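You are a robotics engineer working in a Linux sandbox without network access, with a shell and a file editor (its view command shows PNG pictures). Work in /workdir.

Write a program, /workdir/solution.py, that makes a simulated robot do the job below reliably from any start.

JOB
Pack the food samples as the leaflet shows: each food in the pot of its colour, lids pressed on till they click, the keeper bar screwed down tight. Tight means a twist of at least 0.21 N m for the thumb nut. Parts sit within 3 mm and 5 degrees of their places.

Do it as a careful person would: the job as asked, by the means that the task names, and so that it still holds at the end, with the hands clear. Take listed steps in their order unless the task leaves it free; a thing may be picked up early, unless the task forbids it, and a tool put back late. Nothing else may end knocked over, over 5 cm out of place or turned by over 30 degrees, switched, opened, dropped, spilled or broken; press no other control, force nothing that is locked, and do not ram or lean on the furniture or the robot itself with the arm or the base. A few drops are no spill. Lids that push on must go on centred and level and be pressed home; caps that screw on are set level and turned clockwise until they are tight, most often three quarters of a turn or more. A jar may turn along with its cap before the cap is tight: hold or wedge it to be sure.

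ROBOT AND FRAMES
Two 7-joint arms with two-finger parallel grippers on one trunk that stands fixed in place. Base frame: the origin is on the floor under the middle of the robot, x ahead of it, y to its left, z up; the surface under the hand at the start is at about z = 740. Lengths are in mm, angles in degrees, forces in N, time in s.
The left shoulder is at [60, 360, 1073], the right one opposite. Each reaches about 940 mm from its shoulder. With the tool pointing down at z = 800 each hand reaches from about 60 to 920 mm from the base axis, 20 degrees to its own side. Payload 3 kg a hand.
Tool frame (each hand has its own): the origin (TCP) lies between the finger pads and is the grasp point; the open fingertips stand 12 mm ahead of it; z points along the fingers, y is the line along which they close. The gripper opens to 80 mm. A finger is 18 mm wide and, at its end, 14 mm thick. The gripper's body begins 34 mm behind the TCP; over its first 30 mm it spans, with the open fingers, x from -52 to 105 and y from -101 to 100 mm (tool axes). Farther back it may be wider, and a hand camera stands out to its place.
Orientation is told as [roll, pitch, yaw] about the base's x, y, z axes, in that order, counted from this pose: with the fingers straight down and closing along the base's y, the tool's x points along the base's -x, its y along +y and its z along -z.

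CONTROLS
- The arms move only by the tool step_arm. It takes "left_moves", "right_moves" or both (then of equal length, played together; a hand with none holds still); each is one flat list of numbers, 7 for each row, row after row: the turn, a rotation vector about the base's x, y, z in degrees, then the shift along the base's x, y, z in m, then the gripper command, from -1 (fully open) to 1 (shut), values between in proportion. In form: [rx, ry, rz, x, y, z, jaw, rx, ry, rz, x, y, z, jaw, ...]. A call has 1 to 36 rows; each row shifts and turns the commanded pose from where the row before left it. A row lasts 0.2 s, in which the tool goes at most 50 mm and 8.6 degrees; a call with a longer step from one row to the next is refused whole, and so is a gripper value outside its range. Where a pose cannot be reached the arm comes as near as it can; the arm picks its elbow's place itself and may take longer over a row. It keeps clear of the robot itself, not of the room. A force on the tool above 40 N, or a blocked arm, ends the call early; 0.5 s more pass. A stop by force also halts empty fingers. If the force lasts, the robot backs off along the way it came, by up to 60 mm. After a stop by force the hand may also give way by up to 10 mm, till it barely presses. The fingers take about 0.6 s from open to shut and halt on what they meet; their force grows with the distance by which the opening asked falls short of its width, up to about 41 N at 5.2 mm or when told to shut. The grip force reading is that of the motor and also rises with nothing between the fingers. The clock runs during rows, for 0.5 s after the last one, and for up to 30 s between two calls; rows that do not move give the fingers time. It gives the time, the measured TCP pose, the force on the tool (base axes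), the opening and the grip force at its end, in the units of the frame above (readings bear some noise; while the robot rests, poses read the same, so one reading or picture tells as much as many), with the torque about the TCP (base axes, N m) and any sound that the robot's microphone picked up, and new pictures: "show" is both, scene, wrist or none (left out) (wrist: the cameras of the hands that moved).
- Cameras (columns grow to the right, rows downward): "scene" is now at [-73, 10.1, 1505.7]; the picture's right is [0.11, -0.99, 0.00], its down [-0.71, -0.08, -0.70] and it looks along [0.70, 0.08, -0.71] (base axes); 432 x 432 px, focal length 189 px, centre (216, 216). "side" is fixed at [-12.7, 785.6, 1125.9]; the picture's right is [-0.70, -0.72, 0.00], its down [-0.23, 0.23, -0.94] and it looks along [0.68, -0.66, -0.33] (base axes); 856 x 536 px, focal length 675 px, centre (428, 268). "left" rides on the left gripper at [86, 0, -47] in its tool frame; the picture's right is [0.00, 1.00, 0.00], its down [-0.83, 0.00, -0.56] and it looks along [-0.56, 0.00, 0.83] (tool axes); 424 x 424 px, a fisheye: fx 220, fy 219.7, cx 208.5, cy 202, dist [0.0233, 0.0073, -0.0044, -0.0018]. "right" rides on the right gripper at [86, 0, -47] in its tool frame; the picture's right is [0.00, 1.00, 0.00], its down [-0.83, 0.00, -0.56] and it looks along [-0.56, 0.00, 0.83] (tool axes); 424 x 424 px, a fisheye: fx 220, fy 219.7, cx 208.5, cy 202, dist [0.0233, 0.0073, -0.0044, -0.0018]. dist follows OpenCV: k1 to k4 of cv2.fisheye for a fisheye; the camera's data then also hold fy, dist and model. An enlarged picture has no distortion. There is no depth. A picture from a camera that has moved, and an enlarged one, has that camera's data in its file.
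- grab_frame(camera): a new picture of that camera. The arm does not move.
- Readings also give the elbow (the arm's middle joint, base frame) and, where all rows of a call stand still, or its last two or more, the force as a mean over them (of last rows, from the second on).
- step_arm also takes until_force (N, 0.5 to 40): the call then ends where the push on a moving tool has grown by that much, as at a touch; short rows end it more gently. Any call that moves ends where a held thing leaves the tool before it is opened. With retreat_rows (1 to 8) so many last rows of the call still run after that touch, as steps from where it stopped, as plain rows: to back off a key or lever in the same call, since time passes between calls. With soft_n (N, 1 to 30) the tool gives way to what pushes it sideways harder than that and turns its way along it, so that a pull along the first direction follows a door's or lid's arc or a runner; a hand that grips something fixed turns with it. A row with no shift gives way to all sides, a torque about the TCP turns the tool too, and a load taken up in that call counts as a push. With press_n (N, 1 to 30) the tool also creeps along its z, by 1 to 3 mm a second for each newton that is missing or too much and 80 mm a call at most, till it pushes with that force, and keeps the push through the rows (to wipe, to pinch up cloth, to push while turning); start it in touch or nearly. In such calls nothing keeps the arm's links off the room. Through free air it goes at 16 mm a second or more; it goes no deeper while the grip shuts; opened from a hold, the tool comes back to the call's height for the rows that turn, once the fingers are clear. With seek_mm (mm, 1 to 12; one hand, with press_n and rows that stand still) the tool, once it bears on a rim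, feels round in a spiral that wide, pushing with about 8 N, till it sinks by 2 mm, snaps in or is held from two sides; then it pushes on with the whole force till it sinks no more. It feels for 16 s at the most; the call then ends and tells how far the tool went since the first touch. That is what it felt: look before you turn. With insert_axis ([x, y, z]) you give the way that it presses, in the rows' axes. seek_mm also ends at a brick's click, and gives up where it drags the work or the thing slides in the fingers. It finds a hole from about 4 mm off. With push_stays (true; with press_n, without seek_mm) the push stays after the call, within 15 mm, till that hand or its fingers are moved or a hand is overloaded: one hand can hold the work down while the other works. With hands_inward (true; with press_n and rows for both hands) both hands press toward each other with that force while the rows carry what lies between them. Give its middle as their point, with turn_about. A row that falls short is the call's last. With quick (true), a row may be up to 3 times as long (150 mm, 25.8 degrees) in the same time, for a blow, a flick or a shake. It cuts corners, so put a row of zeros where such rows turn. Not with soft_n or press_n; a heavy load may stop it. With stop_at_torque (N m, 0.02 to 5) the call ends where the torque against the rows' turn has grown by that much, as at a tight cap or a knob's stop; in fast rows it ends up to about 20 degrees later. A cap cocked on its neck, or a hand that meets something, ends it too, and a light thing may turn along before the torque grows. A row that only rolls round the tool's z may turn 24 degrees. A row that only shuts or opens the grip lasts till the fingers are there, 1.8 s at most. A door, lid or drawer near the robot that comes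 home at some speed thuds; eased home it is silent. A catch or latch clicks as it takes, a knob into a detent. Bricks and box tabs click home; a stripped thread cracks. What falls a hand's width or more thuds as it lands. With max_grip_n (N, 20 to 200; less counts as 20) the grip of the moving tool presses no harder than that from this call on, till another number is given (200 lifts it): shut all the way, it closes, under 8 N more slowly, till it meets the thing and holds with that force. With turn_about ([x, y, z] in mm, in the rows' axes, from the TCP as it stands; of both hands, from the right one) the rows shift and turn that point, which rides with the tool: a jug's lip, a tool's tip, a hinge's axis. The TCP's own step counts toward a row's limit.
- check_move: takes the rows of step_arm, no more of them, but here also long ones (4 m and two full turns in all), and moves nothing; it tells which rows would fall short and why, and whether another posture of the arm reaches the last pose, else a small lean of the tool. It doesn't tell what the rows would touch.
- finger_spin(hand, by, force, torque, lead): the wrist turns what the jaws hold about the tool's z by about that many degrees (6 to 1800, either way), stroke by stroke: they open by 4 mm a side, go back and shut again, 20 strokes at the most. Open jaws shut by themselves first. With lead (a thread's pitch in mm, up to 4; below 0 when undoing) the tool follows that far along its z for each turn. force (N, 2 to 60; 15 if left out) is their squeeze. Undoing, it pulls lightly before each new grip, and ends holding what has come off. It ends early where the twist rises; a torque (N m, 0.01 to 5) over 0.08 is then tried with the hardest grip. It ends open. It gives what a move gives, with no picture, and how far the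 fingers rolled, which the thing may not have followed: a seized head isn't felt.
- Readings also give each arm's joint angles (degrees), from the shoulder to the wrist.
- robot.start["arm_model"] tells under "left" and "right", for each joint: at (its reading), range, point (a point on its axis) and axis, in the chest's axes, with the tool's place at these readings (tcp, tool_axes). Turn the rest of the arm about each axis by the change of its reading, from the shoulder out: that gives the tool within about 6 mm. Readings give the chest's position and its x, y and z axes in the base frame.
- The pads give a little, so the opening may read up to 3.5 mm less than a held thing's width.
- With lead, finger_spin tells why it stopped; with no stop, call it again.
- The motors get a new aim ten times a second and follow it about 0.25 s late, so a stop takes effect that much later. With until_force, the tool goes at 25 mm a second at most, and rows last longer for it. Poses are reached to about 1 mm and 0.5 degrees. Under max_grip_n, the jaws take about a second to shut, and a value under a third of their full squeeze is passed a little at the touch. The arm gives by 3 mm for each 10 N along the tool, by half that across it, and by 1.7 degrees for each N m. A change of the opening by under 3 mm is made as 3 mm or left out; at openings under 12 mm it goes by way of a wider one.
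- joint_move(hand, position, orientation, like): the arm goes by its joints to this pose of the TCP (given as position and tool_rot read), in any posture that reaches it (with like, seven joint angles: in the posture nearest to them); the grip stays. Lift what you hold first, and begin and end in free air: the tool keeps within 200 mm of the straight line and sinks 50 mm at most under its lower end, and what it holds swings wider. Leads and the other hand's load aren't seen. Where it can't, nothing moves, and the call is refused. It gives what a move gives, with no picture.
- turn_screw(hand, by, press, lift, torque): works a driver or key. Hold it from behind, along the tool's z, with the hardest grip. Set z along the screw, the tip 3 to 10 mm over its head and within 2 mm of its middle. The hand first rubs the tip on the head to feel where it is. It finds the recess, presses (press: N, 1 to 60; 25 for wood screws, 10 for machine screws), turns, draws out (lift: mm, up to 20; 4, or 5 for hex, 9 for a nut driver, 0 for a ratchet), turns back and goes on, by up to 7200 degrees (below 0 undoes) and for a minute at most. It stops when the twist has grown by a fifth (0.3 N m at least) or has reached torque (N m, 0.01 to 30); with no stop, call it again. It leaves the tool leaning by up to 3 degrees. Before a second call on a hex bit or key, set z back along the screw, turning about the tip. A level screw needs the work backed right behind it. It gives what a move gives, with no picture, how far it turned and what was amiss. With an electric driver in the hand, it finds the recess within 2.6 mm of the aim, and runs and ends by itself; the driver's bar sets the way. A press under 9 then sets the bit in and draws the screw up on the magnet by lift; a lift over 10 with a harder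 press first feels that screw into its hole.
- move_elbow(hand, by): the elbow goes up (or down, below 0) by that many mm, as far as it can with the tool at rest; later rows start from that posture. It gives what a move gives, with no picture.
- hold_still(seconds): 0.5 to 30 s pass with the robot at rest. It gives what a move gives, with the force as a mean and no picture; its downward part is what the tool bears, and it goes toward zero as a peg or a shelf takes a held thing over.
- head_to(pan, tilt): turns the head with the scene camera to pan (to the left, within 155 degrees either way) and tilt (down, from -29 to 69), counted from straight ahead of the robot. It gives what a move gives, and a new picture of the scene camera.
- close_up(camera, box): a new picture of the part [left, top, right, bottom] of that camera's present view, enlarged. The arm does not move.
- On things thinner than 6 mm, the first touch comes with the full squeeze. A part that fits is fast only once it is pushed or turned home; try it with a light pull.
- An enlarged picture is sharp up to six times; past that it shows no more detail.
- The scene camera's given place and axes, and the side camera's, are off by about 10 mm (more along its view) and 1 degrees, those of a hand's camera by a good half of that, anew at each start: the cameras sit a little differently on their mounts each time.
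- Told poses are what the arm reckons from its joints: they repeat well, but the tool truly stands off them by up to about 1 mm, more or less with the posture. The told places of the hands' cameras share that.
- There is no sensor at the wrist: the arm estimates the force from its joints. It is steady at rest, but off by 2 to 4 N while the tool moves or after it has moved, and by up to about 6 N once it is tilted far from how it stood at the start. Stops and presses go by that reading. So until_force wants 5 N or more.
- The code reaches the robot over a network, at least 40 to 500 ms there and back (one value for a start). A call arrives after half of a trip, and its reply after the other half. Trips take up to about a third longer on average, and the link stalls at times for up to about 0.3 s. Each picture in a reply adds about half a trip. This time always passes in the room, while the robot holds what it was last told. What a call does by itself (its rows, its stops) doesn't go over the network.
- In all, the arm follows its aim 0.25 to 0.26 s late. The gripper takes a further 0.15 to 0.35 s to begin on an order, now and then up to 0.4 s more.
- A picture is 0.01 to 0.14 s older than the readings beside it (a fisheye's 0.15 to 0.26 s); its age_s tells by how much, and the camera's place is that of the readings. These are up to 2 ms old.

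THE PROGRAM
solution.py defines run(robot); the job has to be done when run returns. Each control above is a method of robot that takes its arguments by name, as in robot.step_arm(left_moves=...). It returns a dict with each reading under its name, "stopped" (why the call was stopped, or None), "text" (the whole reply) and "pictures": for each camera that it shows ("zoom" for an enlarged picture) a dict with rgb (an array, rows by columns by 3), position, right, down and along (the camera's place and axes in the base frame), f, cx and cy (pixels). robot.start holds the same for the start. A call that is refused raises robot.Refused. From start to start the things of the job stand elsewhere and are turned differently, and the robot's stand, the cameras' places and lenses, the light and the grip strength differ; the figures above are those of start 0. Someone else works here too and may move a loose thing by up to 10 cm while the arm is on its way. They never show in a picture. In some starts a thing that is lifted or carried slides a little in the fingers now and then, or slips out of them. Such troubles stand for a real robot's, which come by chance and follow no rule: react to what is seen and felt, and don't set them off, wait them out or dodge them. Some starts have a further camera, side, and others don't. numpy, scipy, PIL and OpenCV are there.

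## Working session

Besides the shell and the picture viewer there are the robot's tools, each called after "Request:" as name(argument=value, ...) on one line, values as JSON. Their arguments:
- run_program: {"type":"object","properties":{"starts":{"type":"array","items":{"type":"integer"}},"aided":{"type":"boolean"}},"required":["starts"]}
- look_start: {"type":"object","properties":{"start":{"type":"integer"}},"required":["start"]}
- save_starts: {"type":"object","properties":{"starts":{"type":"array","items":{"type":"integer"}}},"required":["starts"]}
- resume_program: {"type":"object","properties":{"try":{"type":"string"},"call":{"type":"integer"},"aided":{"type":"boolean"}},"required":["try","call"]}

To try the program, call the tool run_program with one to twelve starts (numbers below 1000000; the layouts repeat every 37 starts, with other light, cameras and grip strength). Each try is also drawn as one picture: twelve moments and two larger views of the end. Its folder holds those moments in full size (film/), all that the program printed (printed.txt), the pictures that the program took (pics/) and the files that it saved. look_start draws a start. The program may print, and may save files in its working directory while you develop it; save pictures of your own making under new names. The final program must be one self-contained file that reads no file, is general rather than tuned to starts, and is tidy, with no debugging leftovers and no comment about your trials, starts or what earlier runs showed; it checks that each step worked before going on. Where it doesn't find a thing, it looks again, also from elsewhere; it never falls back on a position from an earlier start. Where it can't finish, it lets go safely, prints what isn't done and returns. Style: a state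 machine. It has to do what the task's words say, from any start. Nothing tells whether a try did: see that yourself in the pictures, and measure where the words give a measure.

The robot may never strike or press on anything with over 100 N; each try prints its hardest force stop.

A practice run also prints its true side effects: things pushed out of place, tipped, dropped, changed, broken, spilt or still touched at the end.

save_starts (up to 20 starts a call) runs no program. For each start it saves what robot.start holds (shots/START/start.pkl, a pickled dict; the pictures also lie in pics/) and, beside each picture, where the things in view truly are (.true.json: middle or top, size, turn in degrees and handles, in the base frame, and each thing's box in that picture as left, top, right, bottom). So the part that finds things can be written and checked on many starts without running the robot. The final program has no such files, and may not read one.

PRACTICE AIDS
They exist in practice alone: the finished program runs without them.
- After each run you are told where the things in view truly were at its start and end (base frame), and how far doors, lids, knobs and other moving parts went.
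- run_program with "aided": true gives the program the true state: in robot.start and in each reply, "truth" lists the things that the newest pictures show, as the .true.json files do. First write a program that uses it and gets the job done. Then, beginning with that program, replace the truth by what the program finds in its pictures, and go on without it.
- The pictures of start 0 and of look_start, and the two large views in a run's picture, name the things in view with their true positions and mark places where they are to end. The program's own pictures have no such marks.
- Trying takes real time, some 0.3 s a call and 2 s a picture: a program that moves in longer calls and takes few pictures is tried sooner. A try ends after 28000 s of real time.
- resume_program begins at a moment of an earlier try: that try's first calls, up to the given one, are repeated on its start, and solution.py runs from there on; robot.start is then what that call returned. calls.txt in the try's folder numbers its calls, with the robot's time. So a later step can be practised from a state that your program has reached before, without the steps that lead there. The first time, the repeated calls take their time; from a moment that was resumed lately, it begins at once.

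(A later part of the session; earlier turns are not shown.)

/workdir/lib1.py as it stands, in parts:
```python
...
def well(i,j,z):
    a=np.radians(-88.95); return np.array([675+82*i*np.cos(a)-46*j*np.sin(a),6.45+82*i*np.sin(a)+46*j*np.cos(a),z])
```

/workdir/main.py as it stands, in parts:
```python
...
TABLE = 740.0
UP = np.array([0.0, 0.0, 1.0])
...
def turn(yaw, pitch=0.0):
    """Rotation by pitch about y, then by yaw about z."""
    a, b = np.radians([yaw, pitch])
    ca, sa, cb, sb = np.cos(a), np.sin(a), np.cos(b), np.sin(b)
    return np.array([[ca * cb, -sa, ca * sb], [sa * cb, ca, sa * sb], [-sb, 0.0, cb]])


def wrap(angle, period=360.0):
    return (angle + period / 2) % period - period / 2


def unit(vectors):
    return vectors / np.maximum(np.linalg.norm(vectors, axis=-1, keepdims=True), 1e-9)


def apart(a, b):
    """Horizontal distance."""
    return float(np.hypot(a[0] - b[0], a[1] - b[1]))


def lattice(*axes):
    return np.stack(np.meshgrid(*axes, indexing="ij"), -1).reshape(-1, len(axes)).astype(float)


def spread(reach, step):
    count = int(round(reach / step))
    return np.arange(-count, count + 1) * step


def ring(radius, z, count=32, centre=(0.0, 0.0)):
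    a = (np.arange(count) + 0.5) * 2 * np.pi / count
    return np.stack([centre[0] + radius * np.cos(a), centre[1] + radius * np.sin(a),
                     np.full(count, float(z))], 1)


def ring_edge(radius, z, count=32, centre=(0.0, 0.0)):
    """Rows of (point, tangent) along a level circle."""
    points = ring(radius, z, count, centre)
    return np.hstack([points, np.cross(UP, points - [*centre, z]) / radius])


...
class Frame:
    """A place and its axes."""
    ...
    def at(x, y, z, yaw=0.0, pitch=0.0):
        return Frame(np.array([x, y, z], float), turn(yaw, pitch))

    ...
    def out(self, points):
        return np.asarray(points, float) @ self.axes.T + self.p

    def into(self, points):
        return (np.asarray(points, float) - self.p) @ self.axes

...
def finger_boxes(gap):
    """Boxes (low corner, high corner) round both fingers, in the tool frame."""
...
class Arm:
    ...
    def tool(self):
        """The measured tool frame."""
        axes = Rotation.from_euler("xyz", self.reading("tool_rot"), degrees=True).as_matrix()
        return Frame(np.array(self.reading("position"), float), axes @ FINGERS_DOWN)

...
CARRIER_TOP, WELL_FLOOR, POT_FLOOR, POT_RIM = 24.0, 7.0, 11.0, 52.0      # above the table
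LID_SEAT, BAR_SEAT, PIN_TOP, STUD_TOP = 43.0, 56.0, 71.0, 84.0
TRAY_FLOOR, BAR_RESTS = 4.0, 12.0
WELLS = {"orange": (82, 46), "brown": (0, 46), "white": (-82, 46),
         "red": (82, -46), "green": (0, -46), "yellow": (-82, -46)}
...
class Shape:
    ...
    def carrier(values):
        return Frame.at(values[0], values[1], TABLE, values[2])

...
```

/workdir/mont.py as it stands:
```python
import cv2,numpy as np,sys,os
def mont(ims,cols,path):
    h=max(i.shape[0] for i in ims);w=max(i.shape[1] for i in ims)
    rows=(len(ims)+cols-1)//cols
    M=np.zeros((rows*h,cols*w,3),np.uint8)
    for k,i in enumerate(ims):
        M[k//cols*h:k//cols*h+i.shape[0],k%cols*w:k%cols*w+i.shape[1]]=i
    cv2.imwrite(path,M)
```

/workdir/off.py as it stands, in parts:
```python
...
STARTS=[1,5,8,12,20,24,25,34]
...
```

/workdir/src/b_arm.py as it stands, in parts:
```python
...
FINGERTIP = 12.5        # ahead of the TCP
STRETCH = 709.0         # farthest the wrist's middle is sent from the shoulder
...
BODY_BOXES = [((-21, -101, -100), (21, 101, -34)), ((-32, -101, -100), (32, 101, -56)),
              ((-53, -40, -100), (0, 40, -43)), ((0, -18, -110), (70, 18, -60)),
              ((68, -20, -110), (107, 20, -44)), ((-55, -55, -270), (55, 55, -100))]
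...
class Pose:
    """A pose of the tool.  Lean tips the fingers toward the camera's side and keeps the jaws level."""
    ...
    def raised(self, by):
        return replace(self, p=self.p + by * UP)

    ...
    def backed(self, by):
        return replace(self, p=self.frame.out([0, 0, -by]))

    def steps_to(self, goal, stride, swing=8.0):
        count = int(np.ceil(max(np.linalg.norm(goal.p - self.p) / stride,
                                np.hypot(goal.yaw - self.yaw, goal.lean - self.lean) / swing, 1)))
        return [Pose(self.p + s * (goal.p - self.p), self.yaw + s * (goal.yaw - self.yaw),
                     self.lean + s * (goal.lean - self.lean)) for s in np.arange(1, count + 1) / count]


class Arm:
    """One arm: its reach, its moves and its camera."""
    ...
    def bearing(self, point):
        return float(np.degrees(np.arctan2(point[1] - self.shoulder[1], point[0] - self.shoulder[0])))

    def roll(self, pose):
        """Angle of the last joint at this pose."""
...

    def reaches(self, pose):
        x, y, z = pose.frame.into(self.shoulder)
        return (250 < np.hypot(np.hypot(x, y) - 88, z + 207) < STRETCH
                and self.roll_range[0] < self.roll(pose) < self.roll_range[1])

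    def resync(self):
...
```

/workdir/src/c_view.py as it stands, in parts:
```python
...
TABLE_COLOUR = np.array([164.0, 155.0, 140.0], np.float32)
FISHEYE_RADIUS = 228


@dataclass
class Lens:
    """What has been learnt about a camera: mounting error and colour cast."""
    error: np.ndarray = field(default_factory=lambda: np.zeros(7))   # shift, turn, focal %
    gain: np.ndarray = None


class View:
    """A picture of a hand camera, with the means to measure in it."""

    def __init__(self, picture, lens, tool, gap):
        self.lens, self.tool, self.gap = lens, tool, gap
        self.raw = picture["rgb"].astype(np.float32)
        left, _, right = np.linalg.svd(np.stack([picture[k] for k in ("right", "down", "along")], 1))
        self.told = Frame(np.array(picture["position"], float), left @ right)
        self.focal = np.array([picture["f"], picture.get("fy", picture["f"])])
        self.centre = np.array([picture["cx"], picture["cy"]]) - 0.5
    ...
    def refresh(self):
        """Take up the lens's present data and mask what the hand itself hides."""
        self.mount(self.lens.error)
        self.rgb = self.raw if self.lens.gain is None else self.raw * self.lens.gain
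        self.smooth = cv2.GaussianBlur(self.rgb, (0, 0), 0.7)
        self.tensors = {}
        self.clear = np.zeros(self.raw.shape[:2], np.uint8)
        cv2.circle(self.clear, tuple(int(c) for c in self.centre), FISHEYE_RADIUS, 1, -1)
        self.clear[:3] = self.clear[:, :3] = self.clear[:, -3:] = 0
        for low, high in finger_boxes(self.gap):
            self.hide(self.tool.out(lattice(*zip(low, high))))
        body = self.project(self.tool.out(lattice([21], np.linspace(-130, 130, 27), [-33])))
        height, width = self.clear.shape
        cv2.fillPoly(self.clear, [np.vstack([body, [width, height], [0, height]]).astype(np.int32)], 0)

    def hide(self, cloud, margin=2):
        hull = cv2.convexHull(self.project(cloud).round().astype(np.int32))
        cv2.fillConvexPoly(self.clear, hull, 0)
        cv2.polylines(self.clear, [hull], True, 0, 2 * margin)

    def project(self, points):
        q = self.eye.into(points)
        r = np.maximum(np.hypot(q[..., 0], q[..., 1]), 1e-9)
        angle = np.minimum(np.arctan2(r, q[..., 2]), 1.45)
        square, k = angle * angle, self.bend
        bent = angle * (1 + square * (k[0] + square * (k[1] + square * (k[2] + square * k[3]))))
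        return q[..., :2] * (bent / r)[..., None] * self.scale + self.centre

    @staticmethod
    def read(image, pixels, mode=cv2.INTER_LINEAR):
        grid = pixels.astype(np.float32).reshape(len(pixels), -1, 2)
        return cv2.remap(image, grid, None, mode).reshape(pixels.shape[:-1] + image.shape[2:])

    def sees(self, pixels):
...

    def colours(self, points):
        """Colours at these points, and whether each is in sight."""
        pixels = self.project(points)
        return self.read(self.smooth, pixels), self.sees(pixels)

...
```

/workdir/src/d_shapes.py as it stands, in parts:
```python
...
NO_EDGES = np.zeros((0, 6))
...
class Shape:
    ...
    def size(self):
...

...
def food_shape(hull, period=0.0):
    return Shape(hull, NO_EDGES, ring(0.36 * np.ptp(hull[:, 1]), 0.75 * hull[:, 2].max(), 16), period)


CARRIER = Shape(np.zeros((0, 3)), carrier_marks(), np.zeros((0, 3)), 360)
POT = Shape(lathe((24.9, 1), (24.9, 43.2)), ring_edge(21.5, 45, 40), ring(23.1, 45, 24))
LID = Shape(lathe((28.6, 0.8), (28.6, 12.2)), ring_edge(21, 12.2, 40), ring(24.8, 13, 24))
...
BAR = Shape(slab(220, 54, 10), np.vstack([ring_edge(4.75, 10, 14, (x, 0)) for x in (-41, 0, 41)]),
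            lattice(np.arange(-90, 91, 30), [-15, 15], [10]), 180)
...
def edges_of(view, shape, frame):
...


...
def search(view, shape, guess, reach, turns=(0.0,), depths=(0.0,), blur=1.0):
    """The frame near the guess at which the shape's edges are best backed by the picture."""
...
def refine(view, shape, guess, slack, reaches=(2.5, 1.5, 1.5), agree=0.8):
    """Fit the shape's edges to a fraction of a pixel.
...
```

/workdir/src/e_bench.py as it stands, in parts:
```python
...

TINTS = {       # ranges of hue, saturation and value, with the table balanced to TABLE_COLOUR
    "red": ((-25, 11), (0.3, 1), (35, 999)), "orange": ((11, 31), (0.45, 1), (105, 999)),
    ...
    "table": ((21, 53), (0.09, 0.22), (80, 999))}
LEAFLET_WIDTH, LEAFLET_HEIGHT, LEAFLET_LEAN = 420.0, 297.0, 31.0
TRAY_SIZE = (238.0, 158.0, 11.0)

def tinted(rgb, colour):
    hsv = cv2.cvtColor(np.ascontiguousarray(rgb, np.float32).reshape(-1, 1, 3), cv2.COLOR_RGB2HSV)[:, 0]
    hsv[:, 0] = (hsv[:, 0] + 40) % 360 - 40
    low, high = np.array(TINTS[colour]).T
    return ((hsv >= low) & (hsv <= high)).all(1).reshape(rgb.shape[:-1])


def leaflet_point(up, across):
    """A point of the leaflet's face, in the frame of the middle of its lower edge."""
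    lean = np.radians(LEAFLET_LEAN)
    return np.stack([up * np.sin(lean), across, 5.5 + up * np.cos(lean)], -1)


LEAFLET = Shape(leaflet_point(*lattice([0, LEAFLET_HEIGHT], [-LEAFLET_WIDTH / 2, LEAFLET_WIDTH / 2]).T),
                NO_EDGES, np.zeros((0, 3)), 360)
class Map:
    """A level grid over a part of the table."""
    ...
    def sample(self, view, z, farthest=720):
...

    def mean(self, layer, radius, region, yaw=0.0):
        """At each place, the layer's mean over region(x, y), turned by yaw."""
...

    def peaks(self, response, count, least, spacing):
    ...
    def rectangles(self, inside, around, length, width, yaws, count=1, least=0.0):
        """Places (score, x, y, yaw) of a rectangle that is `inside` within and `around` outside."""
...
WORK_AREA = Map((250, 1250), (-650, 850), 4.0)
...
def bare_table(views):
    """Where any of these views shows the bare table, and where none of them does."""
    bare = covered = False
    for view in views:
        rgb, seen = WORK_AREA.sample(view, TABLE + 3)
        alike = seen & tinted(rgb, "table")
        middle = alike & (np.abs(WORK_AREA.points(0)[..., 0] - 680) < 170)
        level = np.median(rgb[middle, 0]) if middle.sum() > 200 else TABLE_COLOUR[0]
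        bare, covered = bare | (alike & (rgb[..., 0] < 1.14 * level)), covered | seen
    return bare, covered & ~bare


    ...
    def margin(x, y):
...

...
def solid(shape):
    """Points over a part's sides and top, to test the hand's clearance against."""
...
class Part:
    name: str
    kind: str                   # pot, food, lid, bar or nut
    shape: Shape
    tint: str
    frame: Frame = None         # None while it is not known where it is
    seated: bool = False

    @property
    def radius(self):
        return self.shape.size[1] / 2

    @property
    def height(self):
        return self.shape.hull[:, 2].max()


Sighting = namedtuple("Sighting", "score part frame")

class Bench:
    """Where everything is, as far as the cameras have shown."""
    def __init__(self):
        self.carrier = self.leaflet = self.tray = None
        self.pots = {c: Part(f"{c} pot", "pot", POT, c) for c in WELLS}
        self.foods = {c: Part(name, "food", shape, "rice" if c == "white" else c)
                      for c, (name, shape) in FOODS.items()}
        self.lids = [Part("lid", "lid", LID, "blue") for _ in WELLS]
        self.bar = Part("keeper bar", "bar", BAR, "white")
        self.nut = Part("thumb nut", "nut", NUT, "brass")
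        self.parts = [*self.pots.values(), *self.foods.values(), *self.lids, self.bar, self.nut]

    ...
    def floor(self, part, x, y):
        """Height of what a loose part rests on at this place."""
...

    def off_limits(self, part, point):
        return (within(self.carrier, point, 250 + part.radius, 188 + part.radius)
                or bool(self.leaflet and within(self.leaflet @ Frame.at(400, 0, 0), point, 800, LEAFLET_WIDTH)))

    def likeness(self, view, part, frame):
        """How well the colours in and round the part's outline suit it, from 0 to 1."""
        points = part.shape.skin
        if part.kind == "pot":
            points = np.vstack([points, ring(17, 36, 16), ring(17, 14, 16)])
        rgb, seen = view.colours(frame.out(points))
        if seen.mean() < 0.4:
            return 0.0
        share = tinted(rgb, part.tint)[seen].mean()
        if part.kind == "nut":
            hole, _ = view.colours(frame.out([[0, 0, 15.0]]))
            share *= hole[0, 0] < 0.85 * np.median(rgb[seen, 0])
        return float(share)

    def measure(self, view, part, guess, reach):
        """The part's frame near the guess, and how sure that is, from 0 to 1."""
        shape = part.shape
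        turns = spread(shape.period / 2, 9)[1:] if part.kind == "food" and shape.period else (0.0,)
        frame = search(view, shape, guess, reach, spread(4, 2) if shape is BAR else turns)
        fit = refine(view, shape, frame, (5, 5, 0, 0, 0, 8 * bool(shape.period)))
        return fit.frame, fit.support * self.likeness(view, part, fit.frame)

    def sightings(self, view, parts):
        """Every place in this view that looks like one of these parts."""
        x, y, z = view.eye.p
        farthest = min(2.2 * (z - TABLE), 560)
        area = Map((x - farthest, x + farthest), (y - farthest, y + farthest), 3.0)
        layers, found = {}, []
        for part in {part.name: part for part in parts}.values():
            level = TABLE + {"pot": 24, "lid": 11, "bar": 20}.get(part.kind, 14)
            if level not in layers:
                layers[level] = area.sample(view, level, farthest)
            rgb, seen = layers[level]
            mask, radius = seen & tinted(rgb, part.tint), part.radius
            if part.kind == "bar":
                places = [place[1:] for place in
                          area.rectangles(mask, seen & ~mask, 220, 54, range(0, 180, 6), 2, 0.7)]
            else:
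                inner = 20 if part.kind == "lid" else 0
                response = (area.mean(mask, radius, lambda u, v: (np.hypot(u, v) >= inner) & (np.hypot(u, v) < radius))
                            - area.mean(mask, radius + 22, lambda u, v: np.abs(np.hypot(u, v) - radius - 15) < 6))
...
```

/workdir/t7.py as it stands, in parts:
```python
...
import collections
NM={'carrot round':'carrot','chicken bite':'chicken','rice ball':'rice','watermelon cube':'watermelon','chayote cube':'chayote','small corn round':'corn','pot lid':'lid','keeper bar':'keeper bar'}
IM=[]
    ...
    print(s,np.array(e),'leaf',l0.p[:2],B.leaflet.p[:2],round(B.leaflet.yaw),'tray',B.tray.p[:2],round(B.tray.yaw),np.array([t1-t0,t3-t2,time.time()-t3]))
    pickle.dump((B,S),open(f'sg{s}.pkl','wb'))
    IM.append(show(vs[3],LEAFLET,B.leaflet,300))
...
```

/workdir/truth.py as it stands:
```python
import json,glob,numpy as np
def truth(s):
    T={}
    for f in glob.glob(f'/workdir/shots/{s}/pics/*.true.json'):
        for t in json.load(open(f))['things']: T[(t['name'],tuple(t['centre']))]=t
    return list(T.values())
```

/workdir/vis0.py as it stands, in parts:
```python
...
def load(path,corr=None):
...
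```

```bash
cd /workdir && python - <<'E'
s=open('src/e_bench.py').read()
a=s.index('TINTS = {'); b=s.index('LEAFLET_WIDTH, LEAFLET_HEIGHT')
s=s[:a]+s[b:]
a=s.index('def tinted'); b=s.index('def leaflet_point')
s=s[:a]+s[b:]
s=s.replace('''"pot", POT, c) for''','''"pot", POT, f"inside {c}") for''')
a=s.index('    def likeness')
s=s[:a]+'''    def likeness(self, view, part, frame):
        """How well the colours in and round the part's outline suit it, from 0 to 1."""
        rgb, seen = view.colours(frame.out(part.shape.skin))
        if seen.mean() < 0.4:
            return 0.0
        share, own = tinted(rgb, part.tint)[seen].mean(), np.median(rgb[seen], 0)
        if part.kind == "pot":
            rim, _ = view.colours(frame.out(ring(23.1, 45)))
            return share * np.clip(4 * (np.median(rim.max(1)) / own.max() - 1), 0, 1)
        if part.kind == "nut":
            hole, _ = view.colours(frame.out([[0, 0, 15.0]]))
            share *= 1.0 if hole.max() < 0.85 * own.max() else 0.3
        _, points, _ = edges_of(view, replace(part.shape, marks=NO_EDGES), frame)
        middle = frame.out([0, 0, part.height / 2])
        rgb, seen = view.colours(points + 6 * unit(points - middle) * [1, 1, 0.5])
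        pale = part.tint in ("white", "rice")
        same = np.linalg.norm(rgb - own, axis=1) < 16 if pale else tinted(rgb, part.tint)
        return share * np.clip(1.25 - 2 * (same & seen).mean(), 0, 1)

    def measure(self, view, part, guess, reach):
        """The part's frame near the guess, and how sure that is, from 0 to 1."""
        shape = part.shape
        turns = spread(shape.period / 2, 9)[1:] if part.kind == "food" and shape.period else (0.0,)
        frame = search(view, shape, guess, reach, spread(4, 2) if shape is BAR else turns)
        fit = refine(view, shape, frame, (5, 5, 0, 0, 0, 8 * bool(shape.period)), agree=part.roughness)
        return fit.frame, float(fit.support * self.likeness(view, part, fit.frame))

    @staticmethod
    def candidates(area, part, mask, seen):
        """Places (x, y, yaw) at which the mask of the part's colour has about its size."""
        if part.kind == "bar":
            return [place[1:] for place in area.rectangles(mask, seen & ~mask, 220, 54, range(0, 180, 6), 2, 0.75)]
        inner, outer = {"pot": (0, 20), "lid": (20, 28)}.get(part.kind, (0, 12))
        response = (area.mean(mask, outer, lambda x, y: (np.hypot(x, y) >= inner) & (np.hypot(x, y) < outer))
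                    - area.mean(mask, outer + 24, lambda x, y: np.abs(np.hypot(x, y) - outer - 17) < 6) * 0.8)
        return [(x, y, 0.0) for x, y, _ in area.peaks(response, 10, 0.3, 2.4 * outer)]

    def sightings(self, view, parts):
        """Every place in this view that looks like one of these parts."""
        x, y, z = view.eye.p
        farthest = min(2.2 * (z - TABLE), 560)
        area = Map((x - farthest, x + farthest), (y - farthest, y + farthest), 3.0)
        explained, found = np.zeros_like(view.clear), []
        if self.leaflet:
            view.paint(explained, self.leaflet.out(LEAFLET.hull), 1)
        for kind, level in (("pot", 45), ("lid", 11), ("bar", 20), ("nut", 12), ("food", 17)):
            rgb, seen = area.sample(view, TABLE + level, farthest)
            seen &= view.read(explained, view.project(area.points(TABLE + level)), cv2.INTER_NEAREST) == 0
            for part in {part.name: part for part in parts if part.kind == kind}.values():
                for u, v, yaw in self.candidates(area, part, seen & tinted(rgb, part.tint), seen):
                    if self.off_limits(part, [u, v, TABLE]):
                        continue
                    frame, score = self.measure(view, part, Frame.at(u, v, self.floor(part, u, v), yaw), 11)
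                    score *= 0.7 if kind == "food" and frame.p[2] == TABLE else 1.0
                    if score > 0.25:
                        found.append(Sighting(score, part, frame))
                    if score > 0.55 and kind != "food":
                        view.paint(explained, frame.out(part.shape.hull), 1)
        return found

'''
s=s.replace('''    @property
    def height(self):
        return self.shape.hull[:, 2].max()
''','''    @property
    def height(self):
        return self.shape.hull[:, 2].max()

    @property
    def roughness(self):
        """By how many pixels its outline may miss that of its shape."""
        return 1.3 if self.kind == "food" else 0.8
''')
s=s.replace('''        alike = seen & tinted(rgb, "table")
        middle = alike & (np.abs(WORK_AREA.points(0)[..., 0] - 680) < 170)
        level = np.median(rgb[middle, 0]) if middle.sum() > 200 else TABLE_COLOUR[0]
        bare, covered = bare | (alike & (rgb[..., 0] < 1.14 * level)), covered | seen
''','''        bare = bare | (seen & tinted(rgb, "table") & (rgb[..., 0] < 1.14 * TABLE_COLOUR[0]))
        covered = covered | seen
''')
open('src/e_bench.py','w').write(s)

s=open('src/c_view.py').read()
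s=s.replace('''FISHEYE_RADIUS = 228
''','''FISHEYE_RADIUS = 228
TINTS = {       # ranges of hue, saturation and value, with the table balanced to TABLE_COLOUR
    "red": ((-25, 11), (0.3, 1), (35, 999)), "inside red": ((-15, 10), (0.4, 1), (25, 130)),
    "orange": ((11, 31), (0.45, 1), (130, 999)), "inside orange": ((12, 29), (0.6, 1), (58, 150)),
    "brown": ((5, 35), (0.27, 1), (12, 145)), "inside brown": ((5, 35), (0.3, 1), (8, 58)),
    "yellow": ((35, 66), (0.3, 1), (90, 999)), "inside yellow": ((32, 52), (0.5, 1), (40, 150)),
    "green": ((70, 165), (0.22, 1), (40, 999)), "inside green": ((95, 160), (0.3, 1), (20, 110)),
    "white": ((-40, 320), (0, 0.095), (160, 999)), "inside white": ((-40, 320), (0, 0.11), (50, 128)),
    "blue": ((200, 235), (0.38, 1), (70, 999)), "brass": ((28, 62), (0.3, 1), (50, 999)),
    "rice": ((-30, 200), (0, 0.115), (140, 999)), "slate": ((190, 260), (0.08, 0.5), (25, 135)),
    "table": ((21, 53), (0.09, 0.22), (80, 999))}


def tinted(rgb, colour):
    hsv = cv2.cvtColor(np.ascontiguousarray(rgb, np.float32).reshape(-1, 1, 3), cv2.COLOR_RGB2HSV)[:, 0]
    hsv[:, 0] = (hsv[:, 0] + 40) % 360 - 40
    low, high = np.array(TINTS[colour]).T
    return ((hsv >= low) & (hsv <= high)).all(1).reshape(rgb.shape[:-1])
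''')
a=s.index('        self.rgb = self.raw if'); b=s.index('    def project')
s=s[:a]+'''        self.clear = np.zeros(self.raw.shape[:2], np.uint8)
        cv2.circle(self.clear, tuple(int(c) for c in self.centre), FISHEYE_RADIUS, 1, -1)
        self.clear[:3] = self.clear[:, :3] = self.clear[:, -3:] = 0
        for low, high in finger_boxes(self.gap):
            self.hide(self.tool.out(lattice(*zip(low, high))))
        body = self.project(self.tool.out(lattice([21], np.linspace(-130, 130, 27), [-33])))
        height, width = self.clear.shape
        cv2.fillPoly(self.clear, [np.vstack([body, [width, height], [0, height]]).astype(np.int32)], 0)
        self.rgb = self.raw if self.lens.gain is None else self.raw * self.lens.gain
        self.smooth, self.tensors = cv2.GaussianBlur(self.rgb, (0, 0), 0.7), {}
        rgb, seen = self.colours(lattice(np.arange(500, 900, 10), self.eye.p[1] + spread(250, 10), [TABLE]))
        table = rgb[seen & tinted(rgb, "table"), 0]
        if self.lens.gain is not None and len(table) > 100:
            exposure = float(np.clip(np.median(table) / TABLE_COLOUR[0], 0.7, 1.4))
            self.rgb, self.smooth = self.rgb / exposure, self.smooth / exposure

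    def paint(self, mask, cloud, value):
        """Fill in the outline of a convex body, with a narrow margin."""
        hull = cv2.convexHull(self.project(cloud).round().astype(np.int32))
        cv2.fillConvexPoly(mask, hull, value)
        cv2.polylines(mask, [hull], True, value, 3)

    def hide(self, cloud):
        self.paint(self.clear, cloud, 0)

'''+s[b:]
open('src/c_view.py','w').write(s)
s=open('src/d_shapes.py').read()
s=s.replace("ring_edge(21.5, 45, 40), ring(23.1, 45, 24))","ring_edge(21.5, 45, 40), np.vstack([ring(7, 45, 6), ring(15, 45, 14)]))")
s=s.replace("ring(0.36 * np.ptp(hull[:, 1]), 0.75 * hull[:, 2].max(), 16)","ring(0.28 * np.ptp(hull[:, 1]), 0.85 * hull[:, 2].max(), 16)")
open('src/d_shapes.py','w').write(s)
E
cat > t8.py <<'E'
from off import *
NM={'carrot round':'carrot','chicken bite':'chicken','rice ball':'rice','watermelon cube':'watermelon','chayote cube':'chayote','small corn round':'corn','pot lid':'lid','keeper bar':'keeper bar'}
for s in STARTS:
    B,S=pickle.load(open(f'sg{s}.pkl','rb')); T={NM.get(t['name'],t['name'].replace('sample ','')):t for t in truth(s)}
    cl=[]
    for x in sorted(sum(S,[]),key=lambda x:-x.score):
        for c in cl:
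            if c[0].part.name==x.part.name and apart(c[0].frame.p,x.frame.p)<14: c.append(x); break
        else: cl.append([x])
    good=[];bad=[];nl=0;nn=0
    for c in cl:
        n=c[0].part.name; sc=[x.score for x in c]; txt=f'{n[:7]}:{max(sc):.2f}/{sum(sc):.1f}'
        if n=='lid' and nl<6: nl+=1; good+=[txt]*(max(sc)<.7)
        elif n=='thumb nut' and nn<1: nn+=1; good+=[txt]*(max(sc)<.7)
        elif n in T and apart(T[n]['centre'],c[0].frame.p)<10:
            if max(sc)<.7: good.append(txt)
            T[n]['ok']=1
        else:
            near=min(T,key=lambda k:apart(T[k]['centre'],c[0].frame.p)); d=apart(T[near]['centre'],c[0].frame.p)
            bad.append(txt+'@'+(near[:7] if d<25 else str(c[0].frame.p[:2].round())))
    print(s,nl,nn,'MISS',[n for n,t in T.items() if 'ok' not in t and n not in('lid','carrier')],*good,'| BAD',len(bad),*bad[:4])
E
python t7.py >/dev/null; python t8.py
```

```text
1 6 1 MISS [] yellow :0.70/1.2 white p:0.54/1.4 | BAD 11 chicken:0.45/0.8@brown p keeper :0.43/0.4@[ 828. -162.] green p:0.40/0.4@[639. 494.] green p:0.37/0.4@[639. 455.]
5 6 1 MISS [] | BAD 10 corn:0.55/0.5@[523.  90.] keeper :0.49/0.5@[ 784. -182.] red pot:0.41/0.4@[606. 287.] thumb n:0.41/0.4@corn
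8 6 1 MISS [] rice:0.47/0.5 | BAD 6 corn:0.65/0.7@[502. -68.] green p:0.42/0.4@[810. 274.] red pot:0.35/0.4@[681. 307.] corn:0.33/0.3@yellow 
12 6 1 MISS [] | BAD 11 keeper :0.60/0.6@[ 736. -182.] chicken:0.51/0.5@carrot red pot:0.37/0.4@[682. 372.] green p:0.33/0.3@[593. 394.]
20 6 1 MISS [] yellow :0.68/0.7 rice:0.67/0.9 | BAD 9 rice:0.40/0.4@[319. 428.] rice:0.36/0.4@[321. 162.] rice:0.36/0.4@[326.  56.] rice:0.32/0.3@[320.  16.]
24 6 1 MISS [] | BAD 11 green p:0.45/0.4@[779. 502.] chicken:0.44/0.4@yellow  white p:0.39/0.4@[ 571. -248.] rice:0.37/0.4@[ 564. -544.]
25 6 1 MISS [] white p:0.54/1.0 | BAD 8 corn:0.43/0.4@[595. 229.] green p:0.38/0.4@[790. 211.] rice:0.36/0.4@[ 376. -670.] rice:0.34/0.3@[391.  39.]
34 6 1 MISS [] | BAD 10 rice:0.47/0.5@white p keeper :0.31/0.3@[735. -54.] rice:0.30/0.3@[ 386. -289.] rice:0.29/0.3@[324. 314.]
```

```bash
cd /workdir && python - <<'E'
s=open('src/e_bench.py').read()
s=s.replace('''Sighting = namedtuple("Sighting", "score part frame")''','''Sighting = namedtuple("Sighting", "score name frame distance")''')
s=s.replace("found.append(Sighting(score, part, frame))","found.append(Sighting(score, part.name, frame, np.linalg.norm(frame.p - view.eye.p)))")
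s=s.replace('''    seated: bool = False
''','''    seen_from: float = np.inf   # distance of the camera that gave the frame
    seated: bool = False
''')
s=s.rstrip('\n')+'''

    def update(self, views, held=None):
        """Take up where these views show the loose parts to be."""
        loose = [part for part in self.parts if not part.seated and part is not held]
        groups = []
        for sighting in sorted((s for view in views for s in self.sightings(view, loose)), key=lambda s: -s.score):
            group = next((g for g in groups if g[0].name == sighting.name
                          and apart(g[0].frame.p, sighting.frame.p) < 14), None)
            groups.append([sighting]) if group is None else group.append(sighting)
        ranked = sorted((max(group, key=lambda s: s.score / s.distance)._replace(
            score=group[0].score + 0.2 * sum(s.score for s in group[1:])) for group in groups), key=lambda s: -s.score)

        def stays(part):
            return [s for s in ranked if s.name == part.name and apart(s.frame.p, part.frame.p) < 20]

        def gone(part):
            return not stays(part) and any(view.shows(part.frame.out(part.shape.hull)) for view in views)

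        unknown = [part for part in loose if part.frame is None]
        moved = [part for part in loose if part.frame is not None and gone(part)]
        for part in loose:
            if part.frame is not None and stays(part) and stays(part)[0].score > 0.45:
                best = stays(part)[0]
                if best.distance < part.seen_from or apart(best.frame.p, part.frame.p) > 8:
                    part.frame, part.seen_from = best.frame, best.distance
        for sighting in ranked:
            part = next((p for p in moved * (sighting.score > 0.6) + unknown if p.name == sighting.name), None)
            if part and not any(apart(other.frame.p, sighting.frame.p) < 0.8 * (other.radius + part.radius)
                                for other in loose if other.frame is not None and other not in moved):
                part.frame, part.seen_from = sighting.frame, sighting.distance
                (moved if part in moved else unknown).remove(part)

    def obstacles(self, *without):
        """Points over everything that stands on the table, but for these parts."""
        posts = [lattice([x], [0], np.arange(top, CARRIER_TOP, -6)) + ring(4, 0, 6)[:, None]
                 for x, top in ((-41, PIN_TOP), (0, STUD_TOP), (41, PIN_TOP))]
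        clouds = [self.carrier.out(post.reshape(-1, 3)) for post in posts]
        clouds.append(self.carrier.out(lattice(spread(125, 12.5), spread(94, 11.75), [CARRIER_TOP])))
        if self.leaflet:
            face = leaflet_point(*lattice(np.arange(0, LEAFLET_HEIGHT + 25, 13), spread(LEAFLET_WIDTH / 2 + 7, 15.5)).T)
            stand = lattice(np.arange(20, 170, 20), [-LEAFLET_WIDTH / 2 - 7, LEAFLET_WIDTH / 2 + 7], [6])
            clouds.append(self.leaflet.out(np.vstack([face, stand]) - [7, 0, 0]))
        if self.tray:
            rim = lattice(spread(TRAY_SIZE[0] / 2, 11.9), spread(TRAY_SIZE[1] / 2, 11.28), [TRAY_SIZE[2]])
            clouds.append(self.tray.out(rim[(np.abs(rim[:, :2]) > np.array(TRAY_SIZE[:2]) / 2 - 3).any(1)]))
        clouds += [part.frame.out(solid(part.shape)) for part in self.parts
                   if part.frame is not None and part not in without]
        return np.vstack(clouds)

'''
open('src/e_bench.py','w').write(s)
s=open('src/c_view.py').read()
s=s.replace('''    def colours(self''','''    def shows(self, cloud):
        """Whether this body is near and in plain sight."""
        return self.sees(self.project(cloud)).all() and np.linalg.norm(cloud.mean(0) - self.eye.p) < 450

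    def colours(self''')
open('src/c_view.py','w').write(s)
s=open('src/b_arm.py').read()
s=s.replace('''    def reaches(self, pose):
        x, y, z = pose.frame.into(self.shoulder)
        return (250 < np.hypot(np.hypot(x, y) - 88, z + 207) < STRETCH
                and self.roll_range[0] < self.roll(pose) < self.roll_range[1])
''','''    def reaches(self, pose, spare=0.0):
        x, y, z = pose.frame.into(self.shoulder)
        return (250 < np.hypot(np.hypot(x, y) - 88, z + 207) < STRETCH + spare
                and self.roll_range[0] - spare < self.roll(pose) < self.roll_range[1] + spare)

    def yaws(self, point, first, period):
        """The yaws first + k * period that the wrist may be able to take at this point."""
        low, high = self.roll_range + self.bearing(point) + [-10, 10]
        return np.arange(low + (first - low) % period, high, period)
''')
open('src/b_arm.py','w').write(s)
E
cat > src/f_plan.py <<'E'

# ---------------------------------------------------------------- planning

# tips: height of the fingertips over the part's foot; spare: how much wider than the part the jaws open
Grip = namedtuple("Grip", "tips spare force")
GRIPS = {"pot": Grip(29.5, 16, 25), "food": Grip(9.5, 17, 20), "lid": Grip(2.5, 14, 200),
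         "bar": Grip(3.0, 16, 200), "nut": Grip(3.2, 14, 30)}
LEANS = (0, 6, -6, 12, -12, 18, -18, 24, 30, 36, 42)
HOVER = 100.0           # the camera looks from this far behind a grasp
CARRY_FOOT = TABLE + STUD_TOP + 16
RELEASE_SPARE = 8.0
RELAY_COST = 12.0

Stance = namedtuple("Stance", "cost pose")
Plan = namedtuple("Plan", "cost arm pick place stop")    # stop: where it is set down on the way, or None


def clearance(pose, gap, cloud, load=None):
    """Distance between the cloud and the hand, with what it carries: (part, its frame in the tool's)."""
    frame = pose.frame
    near = cloud[(np.abs(cloud[:, :2] - pose.p[:2]) < 230).all(1) & (cloud[:, 2] > pose.p[2] - 90)]
    boxes = np.array(BODY_BOXES + finger_boxes(gap), float)
    body = boxes[:len(BODY_BOXES)] * frame.axes[2]
    least = min(pose.p[2] + body.min(1).sum(1).min() - TABLE - 4, 50.0)
    pairs = [(frame.into(near), boxes)]
    if load:
        hull = load[0].shape.hull
        pairs.append(((frame @ load[1]).into(near), np.array([[hull.min(0), hull.max(0)]])))
    for points, bounds in pairs if len(near) else ():
        outside = np.maximum(np.maximum(bounds[:, 0] - points[:, None], points[:, None] - bounds[:, 1]), 0)
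        least = min(least, np.sqrt((outside * outside).sum(2).min()))
    return float(least)


def grasp_pose(part, frame, yaw, lean):
    """The pose in which the jaws hold the part, as it stands at this frame."""
    tilt = np.radians(lean)
    height = GRIPS[part.kind].tips + FINGERTIP * np.cos(tilt) + 9 * abs(np.sin(tilt))
    return Pose(frame.p + height * UP + 7 * np.sin(tilt) * turn(yaw)[:, 0], yaw, lean)


def level_pose(held, place, yaw):
    """The pose in which a part, held like this in the tool frame, stands level at the place."""
    lean = float(np.degrees(np.arctan2(held.axes[0, 2], -held.axes[2, 2])))
    return Pose(place - Pose(np.zeros(3), yaw, lean).frame.out(held.p), yaw, lean)


def grip_width(part, frame, yaw):
    return float(np.ptp(part.shape.hull @ turn(yaw - frame.yaw)[:, 1]))


class Planner:
    """Chooses arms, grasps and ways."""

    def __init__(self, bench, arms):
        self.bench, self.arms = bench, arms
        self.failed = []        # (part, arm, pose) of grasps that did not work

    @staticmethod
    def rate(arm, pose, gap, cloud, lean_cost):
        """The cost of working in this pose; None if it is out of reach or too tight."""
        ways = [pose.backed(HOVER), pose.raised(60)]
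        if not all(arm.reaches(p) for p in [pose] + ways):
            return None
        room = min(clearance(p, gap, cloud) for p in [pose, pose.backed(15), pose.backed(40)] + ways)
        if room < 2.5:
            return None
        return lean_cost * abs(pose.lean) + 30 * max(1 - room / 12, 0) ** 2 + 0.01 * abs(arm.roll(pose))

    def picks(self, arm, part, frame, lean, cloud):
        """The ways to take the part with this lean."""
        period = {"bar": 180}.get(part.kind, 90 if part.shape.period else 15)
        stances = []
        for yaw in arm.yaws(frame.p, frame.yaw, period):
            pose, width = grasp_pose(part, frame, yaw, lean), grip_width(part, frame, yaw)
            cost = self.rate(arm, pose, width + GRIPS[part.kind].spare, cloud, 0.3)
            if cost is not None:
                cost += 0.6 * (width - 2 * part.radius)
                cost += sum(15 for p, a, old in self.failed
                            if p is part and a is arm and abs(old.yaw - yaw) < 25 and abs(old.lean - lean) < 9)
                stances.append(Stance(cost, pose))
        return stances

    def places(self, arm, part, seat, lean, cloud):
        """The ways to put the part on its seat with this lean."""
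        stances = []
        for yaw in arm.yaws(seat.p, seat.yaw, 180 if part.kind == "bar" else 10):
            pose = grasp_pose(part, seat, yaw, lean)
            if part.kind == "nut" and (lean or abs(arm.roll(pose) - arm.roll_range.mean()) > 50):
                continue
            cost = self.rate(arm, pose, 2 * part.radius + RELEASE_SPARE, cloud, 0.4 if part.kind == "food" else 1.0)
            if cost is not None:
                stances.append(Stance(cost, pose))
        return stances

    @staticmethod
    def pair(arm, part, frame, seat, picks, places):
        """The best plan out of these picks and places."""
        def cost(pick, place):
            swing = place.pose.yaw - pick.pose.yaw
            askew = part.shape.period and abs(wrap(frame.yaw + swing - seat.yaw, part.shape.period)) > 1
            return pick.cost + place.cost + 0.01 * (abs(swing) + abs(pick.pose.yaw - arm.pose.yaw)) + 5 * askew

        plans = [Plan(cost(pick, place), arm, pick.pose, place.pose, None) for pick in picks for place in places]
        return min(plans, key=lambda plan: plan.cost, default=None)

    def direct(self, part, frame, seat, cloud, places):
        best = None
        for (arm, lean), stances in places.items():
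            if best is None or min(stance.cost for stance in stances) + 0.3 * abs(lean) < best.cost:
                plan = self.pair(arm, part, frame, seat, self.picks(arm, part, frame, lean, cloud), stances)
                if plan and (best is None or plan.cost < best.cost):
                    best = plan
        return best

    def free_spots(self, part, cloud):
        """Empty places to set the part down on, nearest first.  Food stays on its tray."""
        bench = self.bench
        if part.kind == "food" and bench.tray:
            spots = bench.tray.out(lattice(spread(84, 21), spread(44, 22), [TRAY_FLOOR]))
            cloud = cloud[cloud[:, 2] > TABLE + TRAY_SIZE[2] + 1]
        else:
            spots = bench.bare_spots()
        reach = np.hypot(*part.shape.size[:2]) / 2 if part.kind == "bar" else part.radius
        spots = [spot for spot in spots if np.hypot(*(cloud - spot)[:, :2].T).min() > reach + 24]
        return sorted(spots, key=lambda spot: apart(spot, part.frame.p))

    def relay(self, part, seat, cloud, places, limit):
        """A plan that first takes the part to a spot from which it can be seated well."""
        picks = {(arm, lean): self.picks(arm, part, part.frame, lean, cloud) for lean in LEANS for arm in self.arms}
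        picks = {key: sorted(stances, key=lambda stance: stance.cost)[:4] for key, stances in picks.items() if stances}
        order = sorted(picks, key=lambda key: picks[key][0].cost)[:4]
        easiest = min(stance.cost for stances in places.values() for stance in stances)
        good = {key: stances for key, stances in places.items() if min(s.cost for s in stances) < easiest + 3}
        best, tried = None, 0
        for spot in self.free_spots(part, cloud) if order else ():
            stop = Frame.at(*spot, part.frame.yaw)
            onward = self.direct(part, stop, seat, cloud, good)
            for arm, lean in order if onward else ():
                plan = self.pair(arm, part, part.frame, stop, picks[arm, lean], self.picks(arm, part, stop, lean, cloud))
                cost = plan.cost - 0.3 * abs(lean) + onward.cost + RELAY_COST if plan else np.inf
                if cost < (best.cost if best else limit):
                    turned = Frame.at(*spot, part.frame.yaw + plan.place.yaw - plan.pick.yaw)
                    best = plan._replace(cost=cost, stop=turned)
            tried += bool(onward)
            if tried >= (6 if best else 30):
                break
        return best

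    def plan(self, part, seat, beneath):
        """How to bring the part to its seat, or at least nearer to it.  beneath: what it is put on."""
        cloud, above = self.bench.obstacles(part), self.bench.obstacles(part, *beneath)
        places = {(arm, lean): self.places(arm, part, seat, lean, above) for lean in LEANS for arm in self.arms}
        places = {key: stances for key, stances in places.items() if stances}
        if not places:
            return None
        best = self.direct(part, part.frame, seat, cloud, places)
        easiest = min(stance.cost for stances in places.values() for stance in stances)
        if best is None or best.cost > easiest + RELAY_COST + 4:
            best = self.relay(part, seat, cloud, places, best.cost if best else np.inf) or best
        return best

    def route(self, arm, goal, load=None):
        """Poses by way of which the arm gets to the goal through free air."""
        cloud = self.bench.obstacles(*(load[:1] if load else ()))
        gap = max(arm.gap, arm.opening)
        needed = min(14.0, *(clearance(pose, gap, cloud, load) - 1 for pose in (arm.pose, goal)))

        def drawn_in(pose, by, rise):
            return replace(pose, p=pose.p - by * turn(arm.bearing(pose.p))[:, 0] + rise * UP)

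        for back, rise in ((0, 0), (0, 50), (70, 0), (70, 50), (150, 0), (150, 60), (250, 60), (250, 150)):
            ways = [drawn_in(arm.pose, back, rise), drawn_in(goal, back, rise), goal] if back or rise else [goal]
            poses = [pose for a, b in zip([arm.pose] + ways, ways) for pose in a.steps_to(b, 20, 8)]
            if all(arm.reaches(pose, 5) for pose in poses) and all(
                    clearance(pose, gap, cloud, load) > max(needed, 0.5) for pose in poses):
                return ways
        return None

E
python - <<'E'
s=open('/workdir/src/e_bench.py').read()
s=s.replace('''        self.carrier = self.leaflet = self.tray = None
''','''        self.carrier = self.leaflet = self.tray = None
        self.stood = []         # places at which things have stood, so there is table under them
''')
s=s.replace('''    def off_limits(''','''    def bare_spots(self):
        """Places on the table top: they lie among those at which things have stood."""
        region = cv2.convexHull(np.array(self.stood, np.float32)[:, :2].copy())
        return [spot for spot in lattice(np.arange(300, 950, 30), np.arange(-500, 750, 30), [TABLE])
                if cv2.pointPolygonTest(region, (spot[0], spot[1]), False) >= 0]

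    def off_limits(''')
open('/workdir/src/e_bench.py','w').write(s)
E
cat > t11.py <<'E'
from off import *
NM={'carrot round':'orange','chicken bite':'brown','rice ball':'white','watermelon cube':'red','chayote cube':'green','small corn round':'yellow'}
class R: pass
for s in (map(int,sys.argv[1:]) if sys.argv[1:] else range(37)):
    r=R(); r.start=pickle.load(open(f'shots/{s}/start.pkl','rb')); arms=[Arm(r,'left'),Arm(r,'right')]
    B=Bench(); T=truth(s); k=0; t0=time.time()
    for t in T:
        n=t['name']; F=Frame.at(*t['centre'][:2],t['foot_top_z'][0],t['yaw'])
        if n=='sample carrier': B.carrier=F
        elif 'sample pot' in n: B.pots[n.split()[0]].frame=F
        elif n in NM: B.foods[NM[n]].frame=F
        elif 'bar' in n: B.bar.frame=F
        elif 'lid' in n and k<6: B.lids[k].frame=F; k+=1
    B.tray=Frame.at(*np.mean([f.frame.p for f in B.foods.values()],0)[:2],740,B.foods['orange'].frame.yaw)
    B.stood=[p.frame.p for p in B.parts if p.frame]
    P=Planner(B,arms); out=[]; l0=B.lids[0].frame
    steps=[(B.pots[c],(*WELLS[c],7),[]) for c in WELLS]+[(B.foods[c],(*WELLS[c],45),[B.pots[c]]) for c in WELLS]+[(B.lids[i],(*WELLS[c],43),[B.pots[c]]) for i,c in enumerate(WELLS)]+[(B.bar,(0,0,56),B.lids),(B.nut,(0,0,66),[B.bar])]
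    for part,at,ben in steps:
        if part.frame is None: part.frame=Frame.at(*l0.p)
        seat=B.carrier@Frame.at(*at); txt=''
        for i in range(3):
            pl=P.plan(part,seat,ben)
            if pl is None: txt+='NONE'; break
            txt+=pl.arm.side[0]+(str(pl.pick.lean) if pl.pick.lean else ''); pl.arm.pose=pl.place
            if pl.stop is None: break
            part.frame=pl.stop; txt+='>'
        part.frame=seat if part.kind!='food' else seat.moved([0,0,-34]); part.seated=True; out.append(txt)
    print(s,' '.join(out[:6]),'|',' '.join(out[6:12]),'|',' '.join(out[12:18]),'|',*out[18:],'%.0fs'%(time.time()-t0),flush=True)
E
timeout 570 python t11.py 0 1 3 4 5 12 20 21 23 24 25 26 35
```

```text
0 l l l l l l | l r r-6 r r l | l l l l l l | r l 27s
1 l24>l-18 l-6 l r l l24>l | r-12 r>l-6 r>l r r l-6 | l-18 l-6 l l l l | r24 l 16s
3 l l l24>l l l36>l l | l l-12 l-12 r r l | l l l l l l | NONE l 19s
4 l-6 l l l-12 l r | r r r r r r | l-6 l l l l l | r l 23s
5 l-6 l l l>r-12 l-12 l | l-6 r-6 r r-12 r l | l-6 l l l18 l l | r l 19s
12 l36>l l l l l l-6 | l r l-6 r r r | l l l l l l | r l 21s
20 l l l l l l-18>l | l l l l r l | l l l r l l | r r 20s
21 l l l-18>l l l l | l r r-12 r r r | l l-6 l l l l | r l 19s
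23 l30>l l l-6 l l l-12 | l r-6 l-12 r r l | l l l l l l | r l 22s
24 l30>l-12 l l l l l | r-12 r>l r>l r r r-18 | l-12 l l l l l | NONE l 14s
25 l l l-18>l l l l | l r r r r r | r l l l r l | r l 24s
26 l30>l l l l l l | l r l l-6 l r | l l l l l l | r-6 l 17s
35 l-6 l l l l-18>l l | l-6 r-18 l-18 r r r-6 | l-6 l l l l l | NONE l 16s
```

```bash
cd /workdir && cat > t12.py <<'E'
from off import *
class R: pass
for s in (1,3,8,24,25,35):
    r=R(); r.start=pickle.load(open(f'shots/{s}/start.pkl','rb')); a=Arm(r,'right'); B=Bench()
    t=[t for t in truth(s) if 'bar' in t['name']][0]; F=Frame.at(*t['centre'][:2],752,t['yaw'])
    out=[]
    for phi in (0,10,20,26):
      for off in (0,50):
        best=(1e9,)
        for lean in range(-18,48,6):
          for sp in (-1,1):
           for so in (-1,1):
            for yaw in a.yaws(F.p,F.yaw+sp*phi,180):
                p=grasp_pose(B.bar,F@Frame.at(so*off,0,0),yaw,lean); x,y,z=p.frame.into(a.shoulder)
                if a.roll_range[0]<a.roll(p)<a.roll_range[1]: best=min(best,(round(np.hypot(np.hypot(x,y)-88,z+207)),lean))
        out.append(f'{phi}/{off}:{best[0]}@{best[1]}')
    print(s,t['centre'][:2],t['yaw'],*out)
m=r.start['arm_model']['right']; P=np.array(m['point']); print(np.linalg.norm(P[3]-P[0]),np.linalg.norm(P[4]-P[3]),m['range'])
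E
python t12.py
```

```text
1 [816.0, -201.0] -105.0 0/0:652@42 0/50:639@42 10/0:635@42 10/50:620@42 20/0:621@42 20/50:605@42 26/0:614@42 26/50:598@42
3 [827.0, -145.0] -81.0 0/0:712@-18 0/50:710@-6 10/0:696@36 10/50:696@42 20/0:676@42 20/50:676@42 26/0:665@42 26/50:666@42
8 [837.0, -264.0] -84.0 0/0:702@-6 0/50:702@-12 10/0:693@24 10/50:689@30 20/0:674@42 20/50:669@42 26/0:662@42 26/50:658@42
24 [905.0, -200.0] -89.0 0/0:770@24 0/50:768@-18 10/0:751@42 10/50:752@30 20/0:731@42 20/50:731@42 26/0:721@42 26/50:720@42
25 [810.0, -281.0] -83.0 0/0:673@-6 0/50:673@-6 10/0:665@-18 10/50:661@30 20/0:646@42 20/50:641@42 26/0:638@42 26/50:632@42
35 [850.0, -238.0] -90.0 0/0:712@-18 0/50:710@-18 10/0:695@36 10/50:696@30 20/0:675@42 20/50:675@42 26/0:664@42 26/50:664@42
326.59978567047466 392.72491644916033 [[-164.0, 164.0], [-99.0, 99.0], [-164.0, 164.0], [6.0, 174.0], [-164.0, 164.0], [-33.0, 179.0], [-209.0, 119.0]]
```

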